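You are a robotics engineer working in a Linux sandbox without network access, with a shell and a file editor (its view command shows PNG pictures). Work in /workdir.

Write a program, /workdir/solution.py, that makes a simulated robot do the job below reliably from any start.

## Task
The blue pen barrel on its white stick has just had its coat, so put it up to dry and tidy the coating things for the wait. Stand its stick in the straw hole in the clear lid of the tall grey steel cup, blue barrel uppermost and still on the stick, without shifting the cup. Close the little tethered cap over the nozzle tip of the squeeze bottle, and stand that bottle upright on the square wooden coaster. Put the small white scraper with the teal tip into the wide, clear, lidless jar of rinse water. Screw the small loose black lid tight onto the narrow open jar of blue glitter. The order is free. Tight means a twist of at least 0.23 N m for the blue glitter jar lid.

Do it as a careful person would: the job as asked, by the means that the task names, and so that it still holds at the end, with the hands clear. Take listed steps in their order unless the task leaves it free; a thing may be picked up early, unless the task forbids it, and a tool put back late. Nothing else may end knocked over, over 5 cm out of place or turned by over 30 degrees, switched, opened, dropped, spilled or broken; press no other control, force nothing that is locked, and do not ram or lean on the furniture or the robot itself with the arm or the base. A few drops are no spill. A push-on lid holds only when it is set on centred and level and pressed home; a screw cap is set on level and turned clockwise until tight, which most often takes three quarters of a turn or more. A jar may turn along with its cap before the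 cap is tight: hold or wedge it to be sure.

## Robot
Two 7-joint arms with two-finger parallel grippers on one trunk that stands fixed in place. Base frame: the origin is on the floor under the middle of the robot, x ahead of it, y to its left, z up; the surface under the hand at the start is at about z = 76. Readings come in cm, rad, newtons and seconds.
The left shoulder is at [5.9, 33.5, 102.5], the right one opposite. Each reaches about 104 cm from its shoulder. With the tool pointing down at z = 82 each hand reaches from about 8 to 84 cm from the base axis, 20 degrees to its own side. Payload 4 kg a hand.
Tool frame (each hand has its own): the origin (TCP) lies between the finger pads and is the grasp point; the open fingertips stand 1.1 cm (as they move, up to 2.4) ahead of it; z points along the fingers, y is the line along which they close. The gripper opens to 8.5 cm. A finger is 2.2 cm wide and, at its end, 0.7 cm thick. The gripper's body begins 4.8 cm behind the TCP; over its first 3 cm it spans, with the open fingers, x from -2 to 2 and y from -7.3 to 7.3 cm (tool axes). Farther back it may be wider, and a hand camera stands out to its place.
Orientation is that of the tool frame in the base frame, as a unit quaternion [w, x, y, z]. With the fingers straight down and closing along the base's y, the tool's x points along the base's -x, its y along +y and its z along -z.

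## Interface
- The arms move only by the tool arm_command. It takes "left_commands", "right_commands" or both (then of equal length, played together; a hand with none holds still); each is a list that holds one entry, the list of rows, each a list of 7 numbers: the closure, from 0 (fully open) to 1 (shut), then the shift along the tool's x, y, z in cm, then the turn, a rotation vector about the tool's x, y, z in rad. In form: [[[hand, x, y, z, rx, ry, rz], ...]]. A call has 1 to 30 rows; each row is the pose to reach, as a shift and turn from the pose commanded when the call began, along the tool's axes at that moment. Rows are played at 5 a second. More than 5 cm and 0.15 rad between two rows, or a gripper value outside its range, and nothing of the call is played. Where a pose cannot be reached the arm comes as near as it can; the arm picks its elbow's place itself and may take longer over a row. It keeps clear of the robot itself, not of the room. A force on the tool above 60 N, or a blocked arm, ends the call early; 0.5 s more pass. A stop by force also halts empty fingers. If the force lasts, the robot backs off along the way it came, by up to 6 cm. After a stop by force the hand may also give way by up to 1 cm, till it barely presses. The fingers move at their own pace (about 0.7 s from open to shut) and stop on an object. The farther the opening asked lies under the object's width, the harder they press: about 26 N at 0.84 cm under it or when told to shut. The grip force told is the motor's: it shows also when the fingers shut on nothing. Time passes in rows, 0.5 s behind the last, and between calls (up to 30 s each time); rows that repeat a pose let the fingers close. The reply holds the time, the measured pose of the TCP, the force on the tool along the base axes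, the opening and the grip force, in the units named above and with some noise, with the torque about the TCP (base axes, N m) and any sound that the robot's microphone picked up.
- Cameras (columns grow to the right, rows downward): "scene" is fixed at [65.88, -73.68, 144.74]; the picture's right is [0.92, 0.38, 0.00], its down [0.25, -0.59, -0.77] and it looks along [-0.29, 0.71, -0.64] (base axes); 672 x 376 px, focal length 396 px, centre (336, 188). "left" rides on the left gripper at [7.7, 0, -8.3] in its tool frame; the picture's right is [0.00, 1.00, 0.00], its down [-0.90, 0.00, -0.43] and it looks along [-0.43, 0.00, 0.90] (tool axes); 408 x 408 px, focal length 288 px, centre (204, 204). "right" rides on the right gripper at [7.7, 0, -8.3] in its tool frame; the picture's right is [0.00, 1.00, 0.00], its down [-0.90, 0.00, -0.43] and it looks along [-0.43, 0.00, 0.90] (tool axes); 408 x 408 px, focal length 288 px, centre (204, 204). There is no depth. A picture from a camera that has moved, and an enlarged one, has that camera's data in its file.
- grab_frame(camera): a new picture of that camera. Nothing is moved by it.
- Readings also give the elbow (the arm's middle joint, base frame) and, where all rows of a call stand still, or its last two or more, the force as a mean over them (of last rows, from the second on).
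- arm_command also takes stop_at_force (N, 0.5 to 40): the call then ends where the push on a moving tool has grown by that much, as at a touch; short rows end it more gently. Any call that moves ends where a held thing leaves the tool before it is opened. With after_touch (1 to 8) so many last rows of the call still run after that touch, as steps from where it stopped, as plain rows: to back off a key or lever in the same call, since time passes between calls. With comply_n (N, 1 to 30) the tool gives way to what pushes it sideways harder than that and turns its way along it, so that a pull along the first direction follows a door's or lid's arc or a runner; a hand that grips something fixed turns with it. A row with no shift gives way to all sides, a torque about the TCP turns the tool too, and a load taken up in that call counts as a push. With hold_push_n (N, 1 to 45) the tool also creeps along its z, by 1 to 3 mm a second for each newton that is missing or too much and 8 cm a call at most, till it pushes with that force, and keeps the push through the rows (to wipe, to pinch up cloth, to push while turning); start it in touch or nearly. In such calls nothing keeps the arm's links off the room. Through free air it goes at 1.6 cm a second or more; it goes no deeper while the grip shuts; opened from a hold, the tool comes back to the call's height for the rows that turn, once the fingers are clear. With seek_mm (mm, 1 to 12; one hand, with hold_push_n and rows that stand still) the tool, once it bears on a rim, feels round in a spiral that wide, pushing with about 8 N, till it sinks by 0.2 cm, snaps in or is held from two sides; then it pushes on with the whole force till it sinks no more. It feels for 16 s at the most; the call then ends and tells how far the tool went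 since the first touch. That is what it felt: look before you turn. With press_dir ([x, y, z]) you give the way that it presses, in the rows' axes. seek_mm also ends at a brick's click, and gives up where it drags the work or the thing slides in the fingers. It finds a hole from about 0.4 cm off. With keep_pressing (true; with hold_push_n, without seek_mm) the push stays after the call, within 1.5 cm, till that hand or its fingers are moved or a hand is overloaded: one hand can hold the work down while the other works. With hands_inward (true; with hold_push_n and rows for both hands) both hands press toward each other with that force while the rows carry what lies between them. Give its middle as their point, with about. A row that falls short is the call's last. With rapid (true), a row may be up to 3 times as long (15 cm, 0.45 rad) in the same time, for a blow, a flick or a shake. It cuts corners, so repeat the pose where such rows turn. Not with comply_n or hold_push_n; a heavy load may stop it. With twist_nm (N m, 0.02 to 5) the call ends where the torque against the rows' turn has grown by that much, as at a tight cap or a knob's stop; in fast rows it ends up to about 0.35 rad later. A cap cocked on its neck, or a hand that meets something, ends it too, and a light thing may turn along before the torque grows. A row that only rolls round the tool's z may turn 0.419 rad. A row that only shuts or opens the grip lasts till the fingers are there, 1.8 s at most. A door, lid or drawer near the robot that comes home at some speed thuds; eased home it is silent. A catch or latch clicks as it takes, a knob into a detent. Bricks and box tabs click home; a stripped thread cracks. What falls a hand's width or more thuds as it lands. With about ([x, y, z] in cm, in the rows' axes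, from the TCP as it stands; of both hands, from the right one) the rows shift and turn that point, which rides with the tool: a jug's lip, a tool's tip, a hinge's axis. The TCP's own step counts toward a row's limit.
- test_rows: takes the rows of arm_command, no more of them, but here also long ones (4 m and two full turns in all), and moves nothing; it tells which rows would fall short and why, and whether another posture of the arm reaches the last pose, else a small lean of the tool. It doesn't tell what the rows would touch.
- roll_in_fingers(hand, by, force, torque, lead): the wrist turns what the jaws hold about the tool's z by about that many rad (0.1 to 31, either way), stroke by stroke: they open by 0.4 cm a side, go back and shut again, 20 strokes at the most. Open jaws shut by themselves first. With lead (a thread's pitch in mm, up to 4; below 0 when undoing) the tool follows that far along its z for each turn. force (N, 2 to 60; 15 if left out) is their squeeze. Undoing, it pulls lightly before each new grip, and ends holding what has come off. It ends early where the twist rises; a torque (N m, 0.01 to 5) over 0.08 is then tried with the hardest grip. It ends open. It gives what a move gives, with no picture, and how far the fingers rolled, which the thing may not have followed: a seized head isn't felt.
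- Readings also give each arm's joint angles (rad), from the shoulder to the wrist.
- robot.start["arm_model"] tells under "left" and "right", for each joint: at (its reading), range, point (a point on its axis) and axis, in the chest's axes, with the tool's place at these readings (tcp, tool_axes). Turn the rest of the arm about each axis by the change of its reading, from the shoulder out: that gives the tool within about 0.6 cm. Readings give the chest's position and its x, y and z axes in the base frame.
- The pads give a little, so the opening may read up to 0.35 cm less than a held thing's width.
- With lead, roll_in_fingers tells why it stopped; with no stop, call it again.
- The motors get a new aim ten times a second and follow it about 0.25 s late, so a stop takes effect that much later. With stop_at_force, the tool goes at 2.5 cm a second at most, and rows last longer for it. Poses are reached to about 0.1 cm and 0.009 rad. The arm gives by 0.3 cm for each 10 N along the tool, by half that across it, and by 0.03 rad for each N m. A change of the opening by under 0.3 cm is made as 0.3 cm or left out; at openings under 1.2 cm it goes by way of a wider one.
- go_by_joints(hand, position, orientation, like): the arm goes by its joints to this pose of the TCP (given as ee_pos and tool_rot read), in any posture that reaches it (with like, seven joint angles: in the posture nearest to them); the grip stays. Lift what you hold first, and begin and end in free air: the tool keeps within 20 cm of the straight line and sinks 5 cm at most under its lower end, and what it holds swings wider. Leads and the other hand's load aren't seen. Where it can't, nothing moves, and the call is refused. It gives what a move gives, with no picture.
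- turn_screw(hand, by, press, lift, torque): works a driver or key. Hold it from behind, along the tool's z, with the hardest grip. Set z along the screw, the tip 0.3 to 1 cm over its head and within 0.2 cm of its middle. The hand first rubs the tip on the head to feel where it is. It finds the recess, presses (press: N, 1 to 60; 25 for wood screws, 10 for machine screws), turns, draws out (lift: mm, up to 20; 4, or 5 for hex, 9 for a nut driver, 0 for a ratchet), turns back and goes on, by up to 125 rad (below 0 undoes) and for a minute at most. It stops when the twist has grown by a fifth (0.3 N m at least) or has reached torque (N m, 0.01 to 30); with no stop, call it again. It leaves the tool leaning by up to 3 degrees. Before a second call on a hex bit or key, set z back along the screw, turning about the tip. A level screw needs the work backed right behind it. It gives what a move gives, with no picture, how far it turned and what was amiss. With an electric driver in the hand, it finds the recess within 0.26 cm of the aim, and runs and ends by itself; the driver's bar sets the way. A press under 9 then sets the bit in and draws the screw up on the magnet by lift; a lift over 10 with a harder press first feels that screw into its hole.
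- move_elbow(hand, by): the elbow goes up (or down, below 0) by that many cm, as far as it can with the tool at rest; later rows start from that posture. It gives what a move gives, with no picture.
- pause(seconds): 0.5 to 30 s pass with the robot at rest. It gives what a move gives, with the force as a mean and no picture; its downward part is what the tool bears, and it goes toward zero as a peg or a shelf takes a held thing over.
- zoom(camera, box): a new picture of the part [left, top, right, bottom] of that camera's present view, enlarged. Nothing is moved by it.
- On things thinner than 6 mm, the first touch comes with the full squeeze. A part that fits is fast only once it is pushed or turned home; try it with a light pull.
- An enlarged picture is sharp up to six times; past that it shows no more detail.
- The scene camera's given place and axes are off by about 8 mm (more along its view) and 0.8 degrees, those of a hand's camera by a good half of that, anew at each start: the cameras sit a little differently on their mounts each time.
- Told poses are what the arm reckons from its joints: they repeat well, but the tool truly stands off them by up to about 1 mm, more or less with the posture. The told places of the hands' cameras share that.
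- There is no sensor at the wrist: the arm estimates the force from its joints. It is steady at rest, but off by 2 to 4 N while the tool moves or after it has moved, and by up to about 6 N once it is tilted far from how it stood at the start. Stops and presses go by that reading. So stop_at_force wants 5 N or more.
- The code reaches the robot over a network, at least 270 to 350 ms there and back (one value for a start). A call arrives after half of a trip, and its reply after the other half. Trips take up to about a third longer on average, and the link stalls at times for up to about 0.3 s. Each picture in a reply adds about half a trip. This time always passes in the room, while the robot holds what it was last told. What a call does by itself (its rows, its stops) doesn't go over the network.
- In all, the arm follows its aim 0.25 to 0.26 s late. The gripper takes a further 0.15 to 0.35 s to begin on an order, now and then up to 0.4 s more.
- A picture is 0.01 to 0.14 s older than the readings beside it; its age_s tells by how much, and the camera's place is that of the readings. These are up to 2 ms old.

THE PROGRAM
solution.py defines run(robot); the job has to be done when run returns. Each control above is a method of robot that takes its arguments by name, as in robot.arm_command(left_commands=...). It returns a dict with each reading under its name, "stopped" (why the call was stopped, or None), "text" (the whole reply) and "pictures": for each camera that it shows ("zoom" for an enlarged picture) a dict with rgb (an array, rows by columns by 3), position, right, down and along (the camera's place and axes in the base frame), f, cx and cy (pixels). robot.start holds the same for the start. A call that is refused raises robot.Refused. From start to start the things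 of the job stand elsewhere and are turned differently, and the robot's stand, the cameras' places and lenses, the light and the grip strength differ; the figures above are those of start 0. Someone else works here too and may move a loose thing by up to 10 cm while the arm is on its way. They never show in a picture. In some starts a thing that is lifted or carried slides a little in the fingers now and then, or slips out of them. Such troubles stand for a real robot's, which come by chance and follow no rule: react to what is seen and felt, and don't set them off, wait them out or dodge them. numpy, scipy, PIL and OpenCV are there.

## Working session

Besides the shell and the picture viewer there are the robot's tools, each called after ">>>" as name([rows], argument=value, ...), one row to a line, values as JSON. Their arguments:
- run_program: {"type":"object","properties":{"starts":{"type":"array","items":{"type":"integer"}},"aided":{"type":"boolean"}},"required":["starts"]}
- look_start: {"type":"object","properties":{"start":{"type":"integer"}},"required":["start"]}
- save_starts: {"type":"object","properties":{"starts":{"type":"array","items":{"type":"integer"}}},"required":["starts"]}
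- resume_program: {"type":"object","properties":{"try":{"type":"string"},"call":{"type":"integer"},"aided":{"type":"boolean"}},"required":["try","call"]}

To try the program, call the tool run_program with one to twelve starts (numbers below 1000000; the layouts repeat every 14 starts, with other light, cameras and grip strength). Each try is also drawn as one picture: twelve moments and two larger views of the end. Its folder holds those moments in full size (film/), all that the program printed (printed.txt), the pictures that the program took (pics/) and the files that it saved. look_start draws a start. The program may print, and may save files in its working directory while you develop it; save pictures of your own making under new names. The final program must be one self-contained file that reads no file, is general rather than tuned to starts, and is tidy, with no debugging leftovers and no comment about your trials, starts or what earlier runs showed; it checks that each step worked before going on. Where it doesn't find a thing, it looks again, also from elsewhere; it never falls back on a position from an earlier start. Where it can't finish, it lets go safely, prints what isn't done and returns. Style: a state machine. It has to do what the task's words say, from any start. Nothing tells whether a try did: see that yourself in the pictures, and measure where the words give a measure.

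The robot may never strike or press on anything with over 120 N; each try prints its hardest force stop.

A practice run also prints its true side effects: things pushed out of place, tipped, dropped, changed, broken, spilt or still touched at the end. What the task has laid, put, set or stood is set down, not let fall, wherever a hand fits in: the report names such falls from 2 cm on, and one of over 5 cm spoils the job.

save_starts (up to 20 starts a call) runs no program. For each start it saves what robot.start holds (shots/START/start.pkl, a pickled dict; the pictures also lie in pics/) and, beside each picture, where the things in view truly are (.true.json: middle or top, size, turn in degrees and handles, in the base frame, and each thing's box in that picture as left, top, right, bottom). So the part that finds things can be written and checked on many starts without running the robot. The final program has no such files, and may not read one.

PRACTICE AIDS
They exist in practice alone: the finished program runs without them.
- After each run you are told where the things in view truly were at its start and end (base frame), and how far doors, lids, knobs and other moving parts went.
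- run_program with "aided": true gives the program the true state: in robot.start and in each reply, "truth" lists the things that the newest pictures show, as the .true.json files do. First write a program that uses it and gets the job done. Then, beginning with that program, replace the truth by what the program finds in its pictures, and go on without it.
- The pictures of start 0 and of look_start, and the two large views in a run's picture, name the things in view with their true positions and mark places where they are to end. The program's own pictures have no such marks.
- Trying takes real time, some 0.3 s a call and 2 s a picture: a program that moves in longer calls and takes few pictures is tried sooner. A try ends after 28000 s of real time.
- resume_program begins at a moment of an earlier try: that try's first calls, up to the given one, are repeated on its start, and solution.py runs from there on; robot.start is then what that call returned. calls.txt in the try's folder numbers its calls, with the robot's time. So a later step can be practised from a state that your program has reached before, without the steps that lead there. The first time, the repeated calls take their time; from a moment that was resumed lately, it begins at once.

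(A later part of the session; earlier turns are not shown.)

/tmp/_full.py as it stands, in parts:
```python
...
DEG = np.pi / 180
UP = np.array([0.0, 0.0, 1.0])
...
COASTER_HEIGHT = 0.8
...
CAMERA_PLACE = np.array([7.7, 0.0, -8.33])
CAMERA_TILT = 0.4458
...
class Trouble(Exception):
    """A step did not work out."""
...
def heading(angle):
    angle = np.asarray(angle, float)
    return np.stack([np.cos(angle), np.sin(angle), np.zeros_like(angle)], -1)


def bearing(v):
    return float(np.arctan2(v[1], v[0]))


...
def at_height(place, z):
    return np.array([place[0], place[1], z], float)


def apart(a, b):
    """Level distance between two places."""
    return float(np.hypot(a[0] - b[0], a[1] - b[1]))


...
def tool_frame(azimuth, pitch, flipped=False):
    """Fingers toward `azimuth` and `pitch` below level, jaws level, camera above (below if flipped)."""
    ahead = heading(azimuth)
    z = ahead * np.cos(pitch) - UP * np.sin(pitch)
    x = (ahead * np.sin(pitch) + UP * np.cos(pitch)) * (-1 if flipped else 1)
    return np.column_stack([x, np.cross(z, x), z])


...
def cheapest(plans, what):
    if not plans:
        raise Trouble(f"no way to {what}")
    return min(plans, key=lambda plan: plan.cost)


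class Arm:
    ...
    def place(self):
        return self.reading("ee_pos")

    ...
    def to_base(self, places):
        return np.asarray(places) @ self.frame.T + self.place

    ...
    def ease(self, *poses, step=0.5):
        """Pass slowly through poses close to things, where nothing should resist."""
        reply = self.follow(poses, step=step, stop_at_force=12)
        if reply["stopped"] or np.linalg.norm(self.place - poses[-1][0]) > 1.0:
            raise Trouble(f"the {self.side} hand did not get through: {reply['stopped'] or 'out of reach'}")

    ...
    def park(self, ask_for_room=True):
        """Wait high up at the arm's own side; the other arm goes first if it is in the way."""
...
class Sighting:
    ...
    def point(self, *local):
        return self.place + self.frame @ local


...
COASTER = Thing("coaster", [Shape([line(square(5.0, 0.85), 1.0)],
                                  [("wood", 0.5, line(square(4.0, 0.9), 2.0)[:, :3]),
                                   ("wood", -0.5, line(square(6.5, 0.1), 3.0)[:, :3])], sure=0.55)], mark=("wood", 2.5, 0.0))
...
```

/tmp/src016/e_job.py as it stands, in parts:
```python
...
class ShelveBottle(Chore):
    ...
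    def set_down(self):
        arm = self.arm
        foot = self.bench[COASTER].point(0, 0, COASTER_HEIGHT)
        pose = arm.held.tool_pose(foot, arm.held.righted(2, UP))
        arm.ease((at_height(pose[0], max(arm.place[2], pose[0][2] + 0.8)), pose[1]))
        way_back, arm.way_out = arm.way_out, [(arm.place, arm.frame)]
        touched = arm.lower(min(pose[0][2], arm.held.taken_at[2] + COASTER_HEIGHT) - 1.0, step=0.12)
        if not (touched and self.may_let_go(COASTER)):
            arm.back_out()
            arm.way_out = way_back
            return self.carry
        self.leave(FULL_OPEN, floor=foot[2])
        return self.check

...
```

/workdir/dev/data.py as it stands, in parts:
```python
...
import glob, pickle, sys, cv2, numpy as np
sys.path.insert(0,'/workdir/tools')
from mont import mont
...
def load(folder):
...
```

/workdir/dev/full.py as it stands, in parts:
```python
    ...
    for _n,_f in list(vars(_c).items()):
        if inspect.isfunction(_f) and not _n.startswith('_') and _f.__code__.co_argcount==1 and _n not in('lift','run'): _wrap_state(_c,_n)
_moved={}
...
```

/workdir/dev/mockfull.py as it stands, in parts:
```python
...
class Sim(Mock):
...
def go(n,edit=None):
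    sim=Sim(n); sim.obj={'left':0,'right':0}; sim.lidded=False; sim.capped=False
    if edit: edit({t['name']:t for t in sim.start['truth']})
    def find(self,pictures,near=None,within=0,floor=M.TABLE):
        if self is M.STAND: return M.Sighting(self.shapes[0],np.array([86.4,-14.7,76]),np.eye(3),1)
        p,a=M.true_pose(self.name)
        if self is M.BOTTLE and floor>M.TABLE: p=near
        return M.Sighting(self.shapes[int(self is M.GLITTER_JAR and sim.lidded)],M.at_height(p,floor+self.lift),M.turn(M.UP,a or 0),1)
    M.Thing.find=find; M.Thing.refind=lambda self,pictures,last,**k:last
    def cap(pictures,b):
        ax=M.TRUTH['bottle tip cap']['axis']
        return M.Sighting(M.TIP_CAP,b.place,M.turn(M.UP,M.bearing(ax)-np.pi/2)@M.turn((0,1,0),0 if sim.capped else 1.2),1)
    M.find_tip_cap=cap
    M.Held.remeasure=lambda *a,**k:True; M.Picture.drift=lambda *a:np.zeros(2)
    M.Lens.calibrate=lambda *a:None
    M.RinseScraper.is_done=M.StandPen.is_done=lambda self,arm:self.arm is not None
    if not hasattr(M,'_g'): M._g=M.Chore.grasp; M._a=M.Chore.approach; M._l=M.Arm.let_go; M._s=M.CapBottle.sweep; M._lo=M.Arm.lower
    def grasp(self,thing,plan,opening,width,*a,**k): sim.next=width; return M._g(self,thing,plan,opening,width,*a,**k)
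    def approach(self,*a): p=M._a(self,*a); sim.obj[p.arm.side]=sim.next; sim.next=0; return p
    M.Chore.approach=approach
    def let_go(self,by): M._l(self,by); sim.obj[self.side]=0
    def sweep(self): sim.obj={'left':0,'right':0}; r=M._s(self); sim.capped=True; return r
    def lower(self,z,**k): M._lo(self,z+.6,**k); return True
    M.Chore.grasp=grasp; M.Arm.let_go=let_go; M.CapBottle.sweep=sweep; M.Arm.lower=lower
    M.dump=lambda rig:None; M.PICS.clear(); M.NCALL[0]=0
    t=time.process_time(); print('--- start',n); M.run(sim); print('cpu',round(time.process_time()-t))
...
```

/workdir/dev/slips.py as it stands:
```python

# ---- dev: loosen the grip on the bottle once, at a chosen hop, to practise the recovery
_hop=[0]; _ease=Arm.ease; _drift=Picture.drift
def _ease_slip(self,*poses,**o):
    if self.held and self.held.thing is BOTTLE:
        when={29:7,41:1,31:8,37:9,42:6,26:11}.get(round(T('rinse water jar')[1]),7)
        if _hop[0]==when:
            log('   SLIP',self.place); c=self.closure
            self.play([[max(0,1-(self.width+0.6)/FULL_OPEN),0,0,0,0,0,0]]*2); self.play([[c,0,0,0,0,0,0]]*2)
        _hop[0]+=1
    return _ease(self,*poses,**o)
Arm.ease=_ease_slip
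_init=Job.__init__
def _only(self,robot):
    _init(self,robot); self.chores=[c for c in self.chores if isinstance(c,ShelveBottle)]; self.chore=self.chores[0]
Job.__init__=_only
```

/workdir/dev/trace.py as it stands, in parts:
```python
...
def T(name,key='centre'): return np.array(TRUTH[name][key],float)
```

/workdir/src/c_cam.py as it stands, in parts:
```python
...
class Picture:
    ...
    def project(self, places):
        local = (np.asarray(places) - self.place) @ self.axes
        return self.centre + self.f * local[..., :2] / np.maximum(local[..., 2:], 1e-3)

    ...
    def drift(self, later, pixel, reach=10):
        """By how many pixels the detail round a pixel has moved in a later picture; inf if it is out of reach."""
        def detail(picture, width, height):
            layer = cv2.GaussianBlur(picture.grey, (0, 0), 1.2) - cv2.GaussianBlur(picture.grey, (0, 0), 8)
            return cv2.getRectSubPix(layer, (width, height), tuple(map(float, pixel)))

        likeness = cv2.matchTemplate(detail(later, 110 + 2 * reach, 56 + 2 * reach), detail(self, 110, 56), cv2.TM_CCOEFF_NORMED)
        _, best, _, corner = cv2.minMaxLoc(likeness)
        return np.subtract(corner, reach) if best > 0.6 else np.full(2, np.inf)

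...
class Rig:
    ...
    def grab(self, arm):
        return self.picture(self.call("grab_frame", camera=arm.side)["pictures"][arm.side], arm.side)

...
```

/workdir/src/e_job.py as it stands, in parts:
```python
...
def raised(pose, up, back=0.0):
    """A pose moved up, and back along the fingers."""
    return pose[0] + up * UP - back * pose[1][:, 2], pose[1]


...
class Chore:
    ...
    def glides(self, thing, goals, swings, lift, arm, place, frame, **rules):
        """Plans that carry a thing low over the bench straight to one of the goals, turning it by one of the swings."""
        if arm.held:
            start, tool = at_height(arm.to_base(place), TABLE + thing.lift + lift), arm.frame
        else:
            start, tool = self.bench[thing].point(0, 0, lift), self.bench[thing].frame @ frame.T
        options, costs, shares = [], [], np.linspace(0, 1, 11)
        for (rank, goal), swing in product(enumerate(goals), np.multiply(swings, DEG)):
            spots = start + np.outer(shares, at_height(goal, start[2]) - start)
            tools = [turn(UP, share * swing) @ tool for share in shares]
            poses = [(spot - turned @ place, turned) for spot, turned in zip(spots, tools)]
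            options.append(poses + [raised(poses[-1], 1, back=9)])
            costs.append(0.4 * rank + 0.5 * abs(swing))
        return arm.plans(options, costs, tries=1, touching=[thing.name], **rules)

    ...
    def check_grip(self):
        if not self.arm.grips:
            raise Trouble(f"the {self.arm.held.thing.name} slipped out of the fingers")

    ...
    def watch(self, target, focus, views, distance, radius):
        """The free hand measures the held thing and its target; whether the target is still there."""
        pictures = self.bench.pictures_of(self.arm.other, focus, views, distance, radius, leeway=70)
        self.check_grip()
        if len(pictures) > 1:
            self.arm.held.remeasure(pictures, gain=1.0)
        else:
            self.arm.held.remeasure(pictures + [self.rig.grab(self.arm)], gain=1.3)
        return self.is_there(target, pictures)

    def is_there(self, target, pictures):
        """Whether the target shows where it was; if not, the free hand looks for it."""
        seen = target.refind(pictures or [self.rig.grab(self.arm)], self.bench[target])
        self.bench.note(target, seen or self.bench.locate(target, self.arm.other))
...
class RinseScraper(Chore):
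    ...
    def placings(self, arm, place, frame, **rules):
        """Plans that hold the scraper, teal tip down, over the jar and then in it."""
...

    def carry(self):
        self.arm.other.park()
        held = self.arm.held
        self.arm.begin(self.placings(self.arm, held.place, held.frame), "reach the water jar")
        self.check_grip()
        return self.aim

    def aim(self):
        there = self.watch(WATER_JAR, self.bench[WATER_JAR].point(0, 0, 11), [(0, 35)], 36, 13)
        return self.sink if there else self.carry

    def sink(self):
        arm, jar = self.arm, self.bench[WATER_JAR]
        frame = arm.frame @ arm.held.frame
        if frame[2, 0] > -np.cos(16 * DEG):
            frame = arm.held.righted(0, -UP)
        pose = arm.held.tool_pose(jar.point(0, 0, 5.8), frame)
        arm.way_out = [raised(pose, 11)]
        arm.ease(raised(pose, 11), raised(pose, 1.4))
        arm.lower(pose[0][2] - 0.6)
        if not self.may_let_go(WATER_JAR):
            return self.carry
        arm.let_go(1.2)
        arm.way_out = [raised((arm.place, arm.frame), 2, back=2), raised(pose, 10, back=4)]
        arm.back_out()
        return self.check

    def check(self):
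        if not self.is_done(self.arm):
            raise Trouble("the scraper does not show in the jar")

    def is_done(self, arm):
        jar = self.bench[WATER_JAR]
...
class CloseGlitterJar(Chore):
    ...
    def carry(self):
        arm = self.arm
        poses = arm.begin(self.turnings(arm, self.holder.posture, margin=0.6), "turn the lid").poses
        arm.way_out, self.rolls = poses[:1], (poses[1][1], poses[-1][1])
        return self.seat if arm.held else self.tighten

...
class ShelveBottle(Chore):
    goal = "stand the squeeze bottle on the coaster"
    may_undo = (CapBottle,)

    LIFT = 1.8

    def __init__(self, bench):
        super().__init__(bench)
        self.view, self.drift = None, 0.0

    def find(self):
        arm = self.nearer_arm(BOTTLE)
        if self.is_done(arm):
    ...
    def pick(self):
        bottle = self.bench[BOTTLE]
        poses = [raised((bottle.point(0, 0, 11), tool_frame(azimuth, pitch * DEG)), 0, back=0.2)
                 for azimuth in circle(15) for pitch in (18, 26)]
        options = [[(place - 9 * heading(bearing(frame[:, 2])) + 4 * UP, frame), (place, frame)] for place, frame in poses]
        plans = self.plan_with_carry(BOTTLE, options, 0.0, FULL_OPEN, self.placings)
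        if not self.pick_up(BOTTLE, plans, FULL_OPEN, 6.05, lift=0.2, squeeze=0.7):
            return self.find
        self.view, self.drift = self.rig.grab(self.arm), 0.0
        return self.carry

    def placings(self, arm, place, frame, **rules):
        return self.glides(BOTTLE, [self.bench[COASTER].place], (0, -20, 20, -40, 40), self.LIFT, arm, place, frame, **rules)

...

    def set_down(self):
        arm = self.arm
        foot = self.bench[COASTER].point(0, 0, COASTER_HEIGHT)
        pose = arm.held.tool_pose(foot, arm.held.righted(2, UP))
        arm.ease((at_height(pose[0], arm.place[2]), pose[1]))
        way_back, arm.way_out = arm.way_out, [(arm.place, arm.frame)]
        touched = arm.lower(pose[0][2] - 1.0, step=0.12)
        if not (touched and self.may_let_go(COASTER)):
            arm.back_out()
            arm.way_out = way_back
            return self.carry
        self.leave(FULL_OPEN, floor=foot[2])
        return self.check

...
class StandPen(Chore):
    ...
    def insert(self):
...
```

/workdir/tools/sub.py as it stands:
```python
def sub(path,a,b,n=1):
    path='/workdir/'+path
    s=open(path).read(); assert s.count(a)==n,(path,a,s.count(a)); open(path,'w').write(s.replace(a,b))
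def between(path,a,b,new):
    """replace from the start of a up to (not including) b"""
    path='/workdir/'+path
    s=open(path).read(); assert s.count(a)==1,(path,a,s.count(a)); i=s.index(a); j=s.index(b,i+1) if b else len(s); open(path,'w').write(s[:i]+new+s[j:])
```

>>> run_program(starts=[1,2,3,4,5,7], aided=true)

```text
start 1: the program ran to its end; ended at 294 s after 127 calls; force stops 0; side effects: none; picture: runs/017_start1/film.png
truly, at the start (base frame, cm): bottle tip cap middle [60.6, -9.3, 94.4], turned to 72.0 degrees (shut 0.0, open 100.0); squeeze bottle middle [58.4, -7.7, 84.2], turned 158.0 degrees; wooden coaster middle [60.3, 11.5, 76.5], turned -13.0 degrees; silicone scraper middle [27.7, 15.1, 76.5], turned -177.0 degrees; rinse water jar middle [32.9, 29.1, 80.5], turned 158.0 degrees; blue glitter jar middle [41.8, 31.4, 79.7], turned -148.0 degrees; pen stick middle [55.0, -28.2, 76.7], turned 127.0 degrees; tumbler middle [57.0, -56.9, 85.8], turned -83.0 degrees; left turner arm middle [55.2, -42.0, 85.8], turned to 0.0 degrees (shut 0.0, open 360.0); right turner arm middle [64.9, -55.9, 85.8], turned to -0.0 degrees (shut 0.0, open 360.0); blue glitter jar lid middle [44.0, 20.0, 76.6], turned -90.0 degrees; clear cup lid middle [43.0, -9.6, 93.2], turned -90.0 degrees; tile coaster middle [54.5, 28.5, 76.4], turned -86.0 degrees; nozzle cap middle [58.4, -7.7, 93.5], turned 158.0 degrees; crumpled paper scrap middle [39.9, -11.0, 89.0], turned -7.0 degrees
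truly, at the end (base frame, cm): bottle tip cap middle [63.5, 13.7, 95.2], turned to 72.5 degrees (shut 0.0, open 100.0); squeeze bottle middle [60.8, 13.5, 85.0], turned -163.0 degrees; wooden coaster middle [60.5, 13.7, 76.5], turned -10.0 degrees; silicone scraper middle [27.7, 15.1, 76.5], turned -177.0 degrees; rinse water jar middle [32.9, 29.1, 80.5], turned 158.0 degrees; blue glitter jar middle [41.8, 31.4, 79.7], turned -148.0 degrees; pen stick middle [55.0, -28.2, 76.7], turned 127.0 degrees; tumbler middle [57.0, -56.9, 85.8], turned -83.0 degrees; left turner arm middle [55.2, -42.0, 85.8], turned to 0.0 degrees (shut 0.0, open 360.0); right turner arm middle [64.9, -55.9, 85.8], turned to -0.0 degrees (shut 0.0, open 360.0)
truly, parts that move: bottle tip cap turns from 0 (shut) to 100 (open) degrees: 72 at the start, 72 to 72.5 on the way, 72.5 at the end; left turner arm turns from 0 (shut) to 360 (open) degrees: 0 at the start, 0 to 0 on the way, 0 at the end; right turner arm turns from 0 (shut) to 360 (open) degrees: -0 at the start, -0 to -0 on the way, -0 at the end; heat gun button slides from 0 (shut) to 2 (open) mm: -0 at the start, -0 to -0 on the way, -0 at the end; stand twist clutch turns from 0 (shut) to 90 (open) degrees: 0 at the start, 0 to 0 on the way, 0 at the end; stand pole slides from 0 (shut) to 130 (open) mm: 0.1 at the start, 0.1 to 0.1 on the way, 0.1 at the end
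Trouble in 'carry' (stand the squeeze bottle on the coaster): the bottle has slid in the fingers
Done: stand the squeeze bottle on the coaster
clock 293.8 calls 127 pics 51

start 2: the program ran to its end; ended at 281 s after 117 calls; force stops 0; side effects: none; picture: runs/017_start2/film.png
truly, at the start (base frame, cm): bottle tip cap middle [63.8, -0.1, 94.4], turned to 72.0 degrees (shut 0.0, open 100.0); squeeze bottle middle [65.3, -2.4, 84.2], turned -43.0 degrees; wooden coaster middle [69.4, 16.0, 76.5], turned 76.0 degrees; silicone scraper middle [34.5, -8.3, 76.5], turned 80.0 degrees; rinse water jar middle [29.3, 41.1, 80.5], turned 136.0 degrees; blue glitter jar middle [46.1, 10.9, 79.7], turned 143.0 degrees; pen stick middle [60.0, -23.2, 76.7], turned 127.0 degrees; drying cup straw hole top [48.0, -5.0, 83.9], turned -90.0 degrees; clear cup lid middle [48.0, -4.6, 93.2], turned -90.0 degrees; crumpled paper scrap middle [44.9, -6.0, 89.0], turned -7.0 degrees; crumpled paper scrap middle [46.8, -8.0, 88.6], turned -119.0 degrees; crumpled paper scrap middle [49.3, -7.9, 88.7], turned -26.0 degrees; crumpled paper scrap middle [45.2, -3.9, 89.0], turned -51.0 degrees; crumpled paper scrap middle [45.6, -7.0, 87.6], turned -124.0 degrees; crumpled paper scrap middle [48.1, -8.2, 87.3], turned 100.0 degrees; crumpled paper scrap middle [46.8, -2.4, 89.1], turned 116.0 degrees
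truly, at the end (base frame, cm): bottle tip cap middle [66.8, 16.7, 95.2], turned to 72.5 degrees (shut 0.0, open 100.0); squeeze bottle middle [69.4, 15.8, 85.0], turned -5.0 degrees; wooden coaster middle [69.4, 16.0, 76.5], turned 76.0 degrees; silicone scraper middle [34.5, -8.3, 76.5], turned 80.0 degrees; rinse water jar middle [29.3, 41.1, 80.5], turned 136.0 degrees; blue glitter jar middle [46.1, 10.9, 79.7], turned 143.0 degrees; pen stick middle [60.0, -23.2, 76.7], turned 127.0 degrees; tumbler middle [62.0, -51.9, 85.8], turned -83.0 degrees; left turner arm middle [60.2, -37.1, 85.8], turned to 0.0 degrees (shut 0.0, open 360.0)
truly, parts that move: bottle tip cap turns from 0 (shut) to 100 (open) degrees: 72 at the start, 72 to 72.5 on the way, 72.5 at the end; left turner arm turns from 0 (shut) to 360 (open) degrees: 0 at the start, 0 to 0 on the way, 0 at the end; right turner arm turns from 0 (shut) to 360 (open) degrees: -0 at the start, -0 to -0 on the way, -0 at the end; heat gun button slides from 0 (shut) to 2 (open) mm: -0 at the start, -0 to -0 on the way, -0 at the end
Trouble in 'carry' (stand the squeeze bottle on the coaster): the bottle has slid in the fingers
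Done: stand the squeeze bottle on the coaster
clock 280.8 calls 117 pics 45

start 3: the program ran to its end; ended at 502 s after 227 calls; force stops 0; side effects: coaster was pushed out of place; picture: runs/017_start3/film.png
truly, at the start (base frame, cm): bottle tip cap middle [67.6, -11.7, 94.4], turned to 72.0 degrees (shut 0.0, open 100.0); squeeze bottle middle [69.8, -10.1, 84.2], turned 49.0 degrees; wooden coaster middle [66.1, 9.1, 76.5], turned 97.0 degrees; silicone scraper middle [31.3, 8.0, 76.5], turned 26.0 degrees; rinse water jar middle [22.7, 31.3, 80.5], turned 179.0 degrees; blue glitter jar middle [34.3, -9.8, 79.7], turned -91.0 degrees; pen stick middle [55.0, -28.2, 76.7], turned 127.0 degrees; drying cup straw hole top [43.0, -10.0, 83.9], turned -90.0 degrees; clear cup lid middle [43.0, -9.6, 93.2], turned -90.0 degrees; crumpled paper scrap middle [41.8, -13.0, 88.6], turned -119.0 degrees; crumpled paper scrap middle [44.3, -12.9, 88.7], turned -26.0 degrees; crumpled paper scrap middle [39.9, -11.0, 89.0], turned -7.0 degrees; crumpled paper scrap middle [40.2, -8.9, 89.0], turned -51.0 degrees; crumpled paper scrap middle [41.8, -7.4, 89.1], turned 116.0 degrees; crumpled paper scrap middle [45.2, -12.3, 87.2], turned 175.0 degrees; crumpled paper scrap middle [44.3, -7.1, 88.7], turned -142.0 degrees
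truly, at the end (base frame, cm): bottle tip cap middle [66.7, -3.0, 95.2], turned to 72.8 degrees (shut 0.0, open 100.0); squeeze bottle middle [69.2, -2.0, 85.0], turned 35.0 degrees; wooden coaster middle [70.1, -2.9, 76.5], turned 76.0 degrees; silicone scraper middle [31.3, 8.0, 76.5], turned 26.0 degrees; rinse water jar middle [22.7, 31.3, 80.5], turned 179.0 degrees; blue glitter jar middle [34.3, -9.8, 79.7], turned -91.0 degrees; pen stick middle [55.0, -28.2, 76.7], turned 127.0 degrees; tumbler middle [57.0, -56.9, 85.8], turned -83.0 degrees; left turner arm middle [55.2, -42.1, 85.8], turned to 0.0 degrees (shut 0.0, open 360.0); right turner arm middle [64.9, -55.9, 85.8], turned to -0.0 degrees (shut 0.0, open 360.0)
truly, parts that move: bottle tip cap turns from 0 (shut) to 100 (open) degrees: 72 at the start, 72 to 72.8 on the way, 72.8 at the end; left turner arm turns from 0 (shut) to 360 (open) degrees: 0 at the start, 0 to 0 on the way, 0 at the end; right turner arm turns from 0 (shut) to 360 (open) degrees: -0 at the start, -0 to -0 on the way, -0 at the end; stand pole slides from 0 (shut) to 130 (open) mm: 0.1 at the start, 0.1 to 0.1 on the way, 0.1 at the end; stand twist clutch turns from 0 (shut) to 90 (open) degrees: 0 at the start, 0 to 0 on the way, 0 at the end; heat gun button slides from 0 (shut) to 2 (open) mm: -0 at the start, -0 to -0 on the way, -0 at the end; phone holder turns from 0 (shut) to 80 (open) degrees: 0 at the start, 0 to 0 on the way, 0 at the end; work lamp head turns from 0 (shut) to 45 (open) degrees: 0 at the start, 0 to 0 on the way, 0 at the end
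Trouble in 'carry' (stand the squeeze bottle on the coaster): the bottle has slid in the fingers
Trouble in 'find' (stand the squeeze bottle on the coaster): the bottle is not to be seen
Trouble in 'carry' (stand the squeeze bottle on the coaster): the bottle has slid in the fingers
Trouble in 'find' (stand the squeeze bottle on the coaster): the bottle is not to be seen
Done: stand the squeeze bottle on the coaster
clock 501.8 calls 227 pics 90

start 4: the program ran to its end; ended at 300 s after 127 calls; force stops 0; side effects: none; picture: runs/017_start4/film.png
truly, at the start (base frame, cm): bottle tip cap middle [75.2, 15.5, 94.4], turned to 72.0 degrees (shut 0.0, open 100.0); squeeze bottle middle [74.0, 13.1, 84.2], turned -103.0 degrees; wooden coaster middle [61.5, -4.9, 76.5], turned 125.0 degrees; silicone scraper middle [44.7, 10.7, 76.5], turned 18.0 degrees; rinse water jar middle [41.5, 37.0, 80.5], turned 159.0 degrees; blue glitter jar middle [30.6, 0.9, 79.7], turned -167.0 degrees; pen stick middle [55.0, -28.2, 76.7], turned 127.0 degrees; drying cup straw hole top [43.0, -10.0, 83.9], turned -90.0 degrees; clear cup lid middle [43.0, -9.6, 93.2], turned -90.0 degrees; crumpled paper scrap middle [39.9, -11.0, 89.0], turned -7.0 degrees; crumpled paper scrap middle [40.2, -8.9, 89.0], turned -51.0 degrees; crumpled paper scrap middle [41.8, -7.4, 89.1], turned 116.0 degrees; crumpled paper scrap middle [41.8, -13.0, 88.6], turned -119.0 degrees; crumpled paper scrap middle [44.3, -7.1, 88.7], turned -142.0 degrees; crumpled paper scrap middle [44.3, -12.9, 88.7], turned -26.0 degrees; crumpled paper scrap middle [42.8, -6.8, 87.6], turned 100.0 degrees
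truly, at the end (base frame, cm): bottle tip cap middle [61.3, -4.3, 95.2], turned to 72.7 degrees (shut 0.0, open 100.0); squeeze bottle middle [60.1, -6.8, 85.0], turned -103.0 degrees; wooden coaster middle [60.0, -6.5, 76.5], turned 122.0 degrees; silicone scraper middle [44.7, 10.7, 76.5], turned 18.0 degrees; rinse water jar middle [41.5, 37.0, 80.5], turned 159.0 degrees; blue glitter jar middle [30.6, 0.9, 79.7], turned -167.0 degrees; pen stick middle [55.0, -28.2, 76.7], turned 127.0 degrees; tumbler middle [57.0, -56.9, 85.8], turned -83.0 degrees; left turner arm middle [55.2, -42.1, 85.8], turned to 0.0 degrees (shut 0.0, open 360.0); right turner arm middle [64.9, -55.9, 85.8], turned to -0.0 degrees (shut 0.0, open 360.0)
truly, parts that move: bottle tip cap turns from 0 (shut) to 100 (open) degrees: 72 at the start, 72 to 72.7 on the way, 72.7 at the end; left turner arm turns from 0 (shut) to 360 (open) degrees: 0 at the start, 0 to 0 on the way, 0 at the end; right turner arm turns from 0 (shut) to 360 (open) degrees: -0 at the start, -0 to -0 on the way, -0 at the end; heat gun button slides from 0 (shut) to 2 (open) mm: -0 at the start, -0 to -0 on the way, -0 at the end; stand twist clutch turns from 0 (shut) to 90 (open) degrees: 0 at the start, 0 to 0 on the way, 0 at the end; stand pole slides from 0 (shut) to 130 (open) mm: 0.1 at the start, 0.1 to 0.1 on the way, 0.1 at the end
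Trouble in 'carry' (stand the squeeze bottle on the coaster): the bottle has slid in the fingers
Done: stand the squeeze bottle on the coaster
clock 299.9 calls 127 pics 53

start 5: the program ran to its end; ended at 481 s after 218 calls; force stops 0; side effects: none; picture: runs/017_start5/film.png
truly, at the start (base frame, cm): bottle tip cap middle [65.1, -5.4, 94.4], turned to 72.0 degrees (shut 0.0, open 100.0); squeeze bottle middle [63.6, -7.7, 84.2], turned -110.0 degrees; wooden coaster middle [63.9, 12.1, 76.5], turned -21.0 degrees; silicone scraper middle [42.2, 10.3, 76.5], turned 78.0 degrees; rinse water jar middle [28.2, 42.2, 80.5], turned -27.0 degrees; blue glitter jar middle [30.2, -6.2, 79.7], turned -164.0 degrees; pen stick middle [55.0, -28.2, 76.7], turned 127.0 degrees; drying cup straw hole top [43.0, -10.0, 83.9], turned -90.0 degrees; clear cup lid middle [43.0, -9.6, 93.2], turned -90.0 degrees; crumpled paper scrap middle [44.3, -12.9, 88.7], turned -26.0 degrees; crumpled paper scrap middle [39.9, -11.0, 89.0], turned -7.0 degrees; crumpled paper scrap middle [41.8, -13.0, 88.6], turned -119.0 degrees; crumpled paper scrap middle [40.2, -8.9, 89.0], turned -51.0 degrees; crumpled paper scrap middle [41.8, -7.4, 89.1], turned 116.0 degrees; crumpled paper scrap middle [44.3, -7.1, 88.7], turned -142.0 degrees; crumpled paper scrap middle [40.5, -12.0, 87.6], turned -124.0 degrees
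truly, at the end (base frame, cm): bottle tip cap middle [65.1, 14.4, 95.2], turned to 72.9 degrees (shut 0.0, open 100.0); squeeze bottle middle [64.1, 11.9, 85.0], turned -99.0 degrees; wooden coaster middle [63.9, 12.1, 76.5], turned -21.0 degrees; silicone scraper middle [42.2, 10.3, 76.5], turned 78.0 degrees; blue glitter jar middle [30.2, -6.2, 79.7], turned -164.0 degrees; pen stick middle [55.0, -28.2, 76.7], turned 127.0 degrees; tumbler middle [57.0, -56.9, 85.8], turned -83.0 degrees; left turner arm middle [55.2, -42.1, 85.8], turned to 0.0 degrees (shut 0.0, open 360.0)
truly, parts that move: bottle tip cap turns from 0 (shut) to 100 (open) degrees: 72 at the start, 72 to 72.9 on the way, 72.9 at the end; left turner arm turns from 0 (shut) to 360 (open) degrees: 0 at the start, 0 to 0 on the way, 0 at the end; heat gun button slides from 0 (shut) to 2 (open) mm: -0 at the start, -0 to -0 on the way, -0 at the end; right turner arm turns from 0 (shut) to 360 (open) degrees: -0 at the start, -0 to -0 on the way, -0 at the end
Trouble in 'carry' (stand the squeeze bottle on the coaster): the bottle has slid in the fingers
Trouble in 'carry' (stand the squeeze bottle on the coaster): the bottle has slid in the fingers
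Trouble in 'carry' (stand the squeeze bottle on the coaster): the bottle has slid in the fingers
Done: stand the squeeze bottle on the coaster
clock 480.5 calls 218 pics 85

start 7: the program ran to its end; ended at 151 s after 72 calls; force stops 0; side effects: none; picture: runs/017_start7/film.png
truly, at the start (base frame, cm): bottle tip cap middle [66.4, -2.8, 94.4], turned to 72.0 degrees (shut 0.0, open 100.0); squeeze bottle middle [64.0, -4.1, 84.2], turned -136.0 degrees; wooden coaster middle [59.8, 12.8, 76.5], turned 97.0 degrees; silicone scraper middle [26.9, 7.0, 76.5], turned 72.0 degrees; rinse water jar middle [25.1, 25.8, 80.5], turned -61.0 degrees; blue glitter jar middle [34.7, 8.9, 79.7], turned -140.0 degrees; pen stick middle [55.0, -28.2, 76.7], turned 127.0 degrees; drying cup straw hole top [43.0, -10.0, 83.9], turned -90.0 degrees; clear cup lid middle [43.0, -9.6, 93.2], turned -90.0 degrees; crumpled paper scrap middle [40.2, -8.9, 89.0], turned -51.0 degrees; crumpled paper scrap middle [41.8, -13.0, 88.6], turned -119.0 degrees; crumpled paper scrap middle [41.8, -7.4, 89.1], turned 116.0 degrees; crumpled paper scrap middle [44.3, -12.9, 88.7], turned -26.0 degrees; crumpled paper scrap middle [44.3, -7.1, 88.7], turned -142.0 degrees; crumpled paper scrap middle [42.8, -6.8, 87.6], turned 100.0 degrees; crumpled paper scrap middle [45.2, -12.3, 87.2], turned 175.0 degrees
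truly, at the end (base frame, cm): bottle tip cap middle [61.8, 14.8, 95.2], turned to 72.3 degrees (shut 0.0, open 100.0); squeeze bottle middle [60.1, 12.8, 85.0], turned -116.0 degrees; wooden coaster middle [60.0, 12.8, 76.5], turned 97.0 degrees; silicone scraper middle [26.9, 7.0, 76.5], turned 72.0 degrees; rinse water jar middle [25.1, 25.8, 80.5], turned -61.0 degrees; blue glitter jar middle [34.7, 8.9, 79.7], turned -140.0 degrees; pen stick middle [55.0, -28.2, 76.7], turned 127.0 degrees; tumbler middle [57.0, -56.9, 85.8], turned -83.0 degrees; left turner arm middle [55.2, -42.1, 85.8], turned to 0.0 degrees (shut 0.0, open 360.0)
truly, parts that move: bottle tip cap turns from 0 (shut) to 100 (open) degrees: 72 at the start, 72 to 72.3 on the way, 72.3 at the end; left turner arm turns from 0 (shut) to 360 (open) degrees: 0 at the start, 0 to 0 on the way, 0 at the end; right turner arm turns from 0 (shut) to 360 (open) degrees: -0 at the start, -0 to -0 on the way, -0 at the end; stand pole slides from 0 (shut) to 130 (open) mm: 0.1 at the start, 0.1 to 0.1 on the way, 0.1 at the end; heat gun button slides from 0 (shut) to 2 (open) mm: -0 at the start, -0 to -0 on the way, -0 at the end; stand twist clutch turns from 0 (shut) to 90 (open) degrees: 0 at the start, 0 to 0 on the way, 0 at the end
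Done: stand the squeeze bottle on the coaster
clock 150.7 calls 72 pics 31
```

```bash
cd /workdir; for n in 1 2 3 4 5 7; do echo -n "$n: "; grep "drift\|SLIP\|TROUBLE" runs/017_start$n/trace.txt | sed 's/   drift //; s/ \[0 0\]//; s/.*SLIP.*/SLIP/; s/.*TROUBLE.*/!!/' | tr '\n' ' '; echo; done; awk '/SLIP/{f=1} f' runs/017_start3/trace.txt | awk '/== Job.survey/{exit} 1' | cut -c1-170; grep "~~.*\(coaster\|ze bottle\)\|TROUBLE\|fit bottle0 pics=8" runs/017_start3/trace.txt | tail -n +10 | cut -c1-90 | head -40
```

```text
1: 0.99 0.97 0.98 0.99 0.99 0.99 0.99 SLIP 0.38 [ 4 10] !! 0.99 0.98 0.99 0.99 0.99 0.99 0.98 0.98 0.98 0.98 0.97 
2: 1.00 SLIP 0.49 [10 10] !! 1.00 0.99 0.98 0.99 0.98 0.98 0.98 0.98 0.97 0.96 0.95 
3: 0.99 0.99 0.99 0.99 0.98 0.99 0.98 0.98 SLIP 0.41 [-5 10] !! !! 0.96 0.96 0.98 0.93 0.94 0.97 0.06 [-10  -9] !! !! 0.99 0.99 0.99 0.99 0.98 0.99 0.99 0.99 0.99 0.99 0.99 
4: 0.98 0.91 0.85 0.95 0.96 0.96 0.97 0.97 0.98 SLIP 0.56 [0 9] !! 0.98 0.96 0.95 0.97 0.97 0.97 0.98 0.98 0.98 0.97 0.97 
5: 1.00 0.99 0.99 0.99 0.37 [-3 10] !! 1.00 SLIP 0.11 [ 7 10] !! 0.99 0.99 0.99 0.99 0.99 0.99 0.99 0.98 0.85 [-4  7] !! 0.99 0.99 0.99 0.99 0.99 0.99 0.99 0.99 0.98 0.99 0.99 
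7: 0.99 0.99 0.99 0.99 1.00 0.99 1.00 0.99 0.99 0.99 0.99 SLIP 
   SLIP [67.19  3.31 89.01]
[51 t=110.1] arm r p=[67.19  3.26 88.96] F=[2.4 1.7 0.3] T=[-0.52 -0.13  0.07] w=6.65 gf=0.2  
   ~~ e tip cap:[65.6, 0.8, 95.2] now=72.2
   ~~ ze bottle:[67.4, 2.9, 85.0] y60.0 t1
[52 t=111.8] arm r p=[67.18  3.24 88.98] F=[2.7 1.2 0.3] T=[-0.45 -0.12  0.03] w=5.96 gf=30.1  
   ~~ e tip cap:[65.7, 1.2, 95.2] now=72.2
   ~~ ze bottle:[67.5, 3.2, 85.0] y62.0 t0
[53 t=113.4] arm r p=[66.77  5.21 88.97] F=[ 1.6 -0.5  4.4] T=[-0.25  0.    0.1 ] w=5.96 gf=30.6 {'stop_at_force': 12} 
   ~~ e tip cap:[65.3, 3.1, 95.2] now=72.2
   ~~ ze bottle:[67.1, 5.2, 85.0] y64.0 t0
   ~~ n coaster:[65.5, 11.1, 76.5] y100.0 t0
== ShelveBottle.has_slid cpu=23
[54] grab_frame right #24
   drift 0.41 [-5 10]
!! TROUBLE the bottle has slid in the fingers
== Job.recover cpu=23
[55 t=115.0] arm l p=[ 30.02  50.01 112.01] F=[-1.5 -1.6 -0.4] T=[ 0.16 -0.56  0.08] w=8.52 gf=0.0  
[56 t=119.4] arm r p=[ 69.7  -10.16  90.78] F=[0.9 2.6 1.9] T=[-0.17 -0.01  0.11] w=6.0 gf=35.7  
   ~~ e tip cap:[67.6, -11.9, 95.1] now=72.3
   ~~ ze bottle:[69.9, -10.0, 85.0] y48.0 t2
   ~~ n coaster:[70.5, -3.1, 76.5] y78.0 t0
[57 t=121.0] arm r p=[ 69.71 -10.17  90.77] F=[1.4 2.  2.5] T=[-0.27  0.05  0.  ] w=5.96 gf=35.5 {'stop_at_force': 5.5} ['stopped in row 3 (right hand): the force on the 
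[58 t=123.7] arm r p=[ 69.63 -10.15  90.75] F=[1.9 1.7 2.5] T=[-0.35  0.25  0.03] w=8.21 gf=0.1  
   ~~ e tip cap:[67.1, -13.3, 94.7] now=72.3
   ~~ ze bottle:[69.6, -10.7, 84.8] y47.0 t6
[59 t=126.5] arm r p=[62.77 -6.13 96.77] F=[2.2 2.2 1. ] T=[-0.51  0.03 -0.08] w=8.21 gf=0.0  
   ~~ e tip cap:[66.5, -14.2, 94.3] now=72.3
   ~~ ze bottle:[69.3, -11.2, 84.6] y41.0 t10
[60 t=130.1] go_ r p=[ 29.95 -49.98 111.99] F=[-0.4  0.6  0.7] T=[-0.17 -0.03  0.24] w=8.21 gf=0.0 dq=0.03  
[61 t=131.7] arm r p=[ 30.   -49.97 112.  ] F=[-0.4  0.4  0.8] T=[-0.14 -0.04  0.25] w=8.47 gf=0.0  
   ~~ ze bottle:[67.5, 3.2, 85.0] y62.0 t0
   ~~ ze bottle:[67.1, 5.2, 85.0] y64.0 t0
   ~~ n coaster:[65.5, 11.1, 76.5] y100.0 t0
!! TROUBLE the bottle has slid in the fingers
   ~~ ze bottle:[69.9, -10.0, 85.0] y48.0 t2
   ~~ n coaster:[70.5, -3.1, 76.5] y78.0 t0
   ~~ ze bottle:[69.6, -10.7, 84.8] y47.0 t6
   ~~ ze bottle:[69.3, -11.2, 84.6] y41.0 t10
   fit bottle0 pics=8 0.34 UNSURE at [ 70.32 -12.13  76.  ] err=[ 1.02 -0.93] 1.9s
!! TROUBLE the bottle is not to be seen
   fit bottle0 pics=8 0.35 at [ 69.59 -11.85  76.  ] err=[ 0.29 -0.65] 2.0s
   ~~ ze bottle:[69.2, -11.2, 86.5] y39.0 t11
   ~~ ze bottle:[69.3, -10.3, 86.5] y39.0 t11
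   ~~ ze bottle:[69.4, -9.3, 86.5] y39.0 t11
   ~~ ze bottle:[69.6, -8.4, 86.3] y39.0 t11
   ~~ ze bottle:[69.7, -7.4, 86.4] y39.0 t11
   ~~ ze bottle:[69.8, -6.4, 86.5] y39.0 t11
   ~~ ze bottle:[70.0, -5.5, 86.1] y39.0 t8
!! TROUBLE the bottle has slid in the fingers
   ~~ ze bottle:[69.1, -11.3, 87.9] y39.0 t8
   ~~ ze bottle:[69.1, -11.3, 84.7] y39.0 t8
   ~~ n coaster:[70.3, -2.8, 76.5] y77.0 t0
   fit bottle0 pics=8 0.34 UNSURE at [ 69.02 -11.94  76.  ] err=[ 0.12 -0.54] 1.9s
!! TROUBLE the bottle is not to be seen
   fit bottle0 pics=8 0.35 at [ 69.17 -12.08  76.  ] err=[ 0.27 -0.68] 2.2s
   ~~ ze bottle:[68.8, -11.5, 84.5] y35.0 t7
   ~~ ze bottle:[68.8, -11.5, 86.5] y35.0 t7
   ~~ ze bottle:[68.9, -10.6, 86.3] y35.0 t7
   ~~ ze bottle:[69.1, -9.6, 86.4] y35.0 t7
   ~~ ze bottle:[69.2, -8.6, 86.3] y35.0 t7
   ~~ ze bottle:[69.4, -7.8, 86.3] y35.0 t7
   ~~ ze bottle:[69.4, -6.8, 86.4] y35.0 t7
   ~~ ze bottle:[69.7, -5.7, 86.3] y36.0 t7
   ~~ ze bottle:[69.7, -4.9, 86.3] y35.0 t7
   ~~ ze bottle:[69.9, -4.0, 86.3] y35.0 t7
   ~~ ze bottle:[70.0, -3.0, 86.3] y35.0 t7
   ~~ ze bottle:[70.2, -2.0, 86.4] y36.0 t8
   ~~ ze bottle:[69.8, -2.6, 86.3] y35.0 t7
   ~~ ze bottle:[69.9, -2.7, 85.3] y35.0 t7
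   ~~ ze bottle:[69.3, -2.1, 85.1] y35.0 t1
```

```bash
cd /workdir; cat > /tmp/e.py <<'E'
import sys; sys.path.insert(0,'/workdir/tools')
from sub import *
J='src/e_job.py'
sub('src/c_cam.py','return np.subtract(corner, reach) if best > 0.6 else np.full(2, np.inf)','return apart(corner, (reach, reach)) if best > 0.7 else np.inf')
sub(J,'''gain=1.3)
        return self.is_there(target, pictures)

    def is_there(self, target, pictures):
        """Whether the target shows where it was; if not, the free hand looks for it."""
        seen = target.refind''','''gain=1.3)
        seen = target.refind''')
sub(J,'np.linspace(0, 1, 11)','np.linspace(0, 1, 15)')
sub(J,'LIFT = 1.8','LIFT = 2.0')
sub(J,'self.view, self.drift = None, 0.0','self.view, self.slid = None, False')
sub(J,'self.view, self.drift = self.rig.grab(self.arm), 0.0','self.view, self.slid = self.rig.grab(self.arm), False')
between(J,'''    def carry(self):
        """In short hops''','''    def set_down''','''    def carry(self):
        """In short hops, rising by as much as the bottle sinks in the fingers; else it would shove the coaster away."""
        arm, rise = self.arm, 0.0
        arm.other.park()
        poses = cheapest(self.placings(arm, arm.held.place, arm.held.frame, margin=0.0), "reach the coaster").poses
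        for pose in poses[:-1]:
            arm.ease(raised(pose, rise))
            while (sunk := self.sinking()) > 0:
                rise, self.slid = rise + sunk, True
                if rise > 4 * self.LIFT:
                    raise Trouble("the bottle keeps sliding in the fingers")
                arm.held.place -= sunk * UP @ arm.frame
                arm.ease(raised(pose, rise))
            arm.way_out = [raised(way, rise + self.LIFT) for way in (pose, (arm.held.taken_at + self.LIFT * UP, poses[0][1]))]
        return self.aim

    def sinking(self):
        """How far the bottle may have sunk since the last look, to judge by the ribs of its top in the hand's own pictures."""
        self.check_grip()
        arm, before = self.arm, self.view
        self.view = self.rig.grab(arm)
        top = arm.to_base(arm.held.place + arm.held.frame @ (15.9 * UP))
        ribs = top + 2.1 * heading(bearing(self.view.place - top))
        pixel, cm_lower = self.view.project([ribs, ribs - UP])
        return min(self.LIFT, before.drift(self.view, pixel) / apart(pixel, cm_lower))

    def aim(self):
        views = [(-25, 35), (25, 35)] if self.slid else [(0, 35)]
        there = self.watch(COASTER, self.bench[COASTER].point(0, 0, 8), views, 38, 15)
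        return self.set_down if there else self.carry

''')
sub(J,'arm.lower(pose[0][2] - 1.0, step=0.12)','''arm.lower(min(pose[0][2], arm.held.taken_at[2] + COASTER_HEIGHT) - 1.0, step=0.12)''')
sub(J,'arm.ease((at_height(pose[0], arm.place[2]), pose[1]))','arm.ease((at_height(pose[0], max(arm.place[2], pose[0][2] + 0.8)), pose[1]))')
E
python3 /tmp/e.py; sed -i 's/M.Picture.drift=lambda \*a:np.zeros(2)/M.Picture.drift=lambda *a:0.0/' dev/mockfull.py; sed -i "s/_n not in('lift','run')/_n not in('lift','run','sinking')/" dev/full.py
cat > /tmp/v.py <<'E'
import sys; sys.path.insert(0,'/workdir/dev')
from data import *
P,d=load('016_start43')
for px in ((200,330),(200,300),(200,345),(200,270)): print(px,P[47].drift(P[51],px))
for s in range(7):
    f=tool_frame(0,22*DEG); cam=f@CAMERA_PLACE; ribs=np.array([-1.9,0,4.9-s]); sin,cos=np.sin(CAMERA_TILT),np.cos(CAMERA_TILT)
    pr=lambda p:(lambda l:204+288*l[1]/l[2])(((p-cam)@f)@np.array([[0,-cos,-sin],[1,0,0],[0,-sin,cos]]))
    print(s,pr(ribs).round(),(pr(ribs-UP)-pr(ribs)).round(1))
E
python3 /tmp/v.py
```

```text
(200, 330) 0.0
(200, 300) 0.0
(200, 345) 0.0
(200, 270) 0.0
0 274.0 21.4
1 296.0 17.1
2 313.0 14.0
3 327.0 11.7
4 338.0 9.9
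5 348.0 8.5
6 357.0 7.4
```

```bash
cd /workdir; cat > /tmp/e.py <<'E'
import sys; sys.path.insert(0,'/workdir/tools')
from sub import *
J='src/e_job.py'
sub(J,'''            arm.way_out = [raised(way, rise + self.LIFT) for way in (pose, (arm.held.taken_at + self.LIFT * UP, poses[0][1]))]
''','')
sub(J,'''        for pose in poses[:-1]:
            arm.ease(raised(pose, rise))
''','''        origin = raised((arm.held.taken_at, arm.frame), self.LIFT)
        for pose in poses[:-1]:
            arm.way_out = [raised(pose, rise + self.LIFT), raised(origin, rise + self.LIFT)]
            arm.ease(raised(pose, rise))
''')
sub('dev/slips.py','''        when={29:7,41:1,31:8,37:9,42:6,26:11}.get(round(T('rinse water jar')[1]),7)
        if _hop[0]==when:''','''        when={29:(9,),41:(1,9,13),31:(11,12),37:(13,),42:(8,),26:(3,)}.get(round(T('rinse water jar')[1]),(7,))
        if _hop[0] in when:''')
E
python3 /tmp/e.py; python3 dev/mockfull.py 1 | tail -3; cat src/*.py dev/trace.py dev/full.py dev/slips.py > solution.py
```

```text
Done: stand the pen's stick in the straw hole of the cup
clock 591.1 calls 261 pics 74
cpu 27
```

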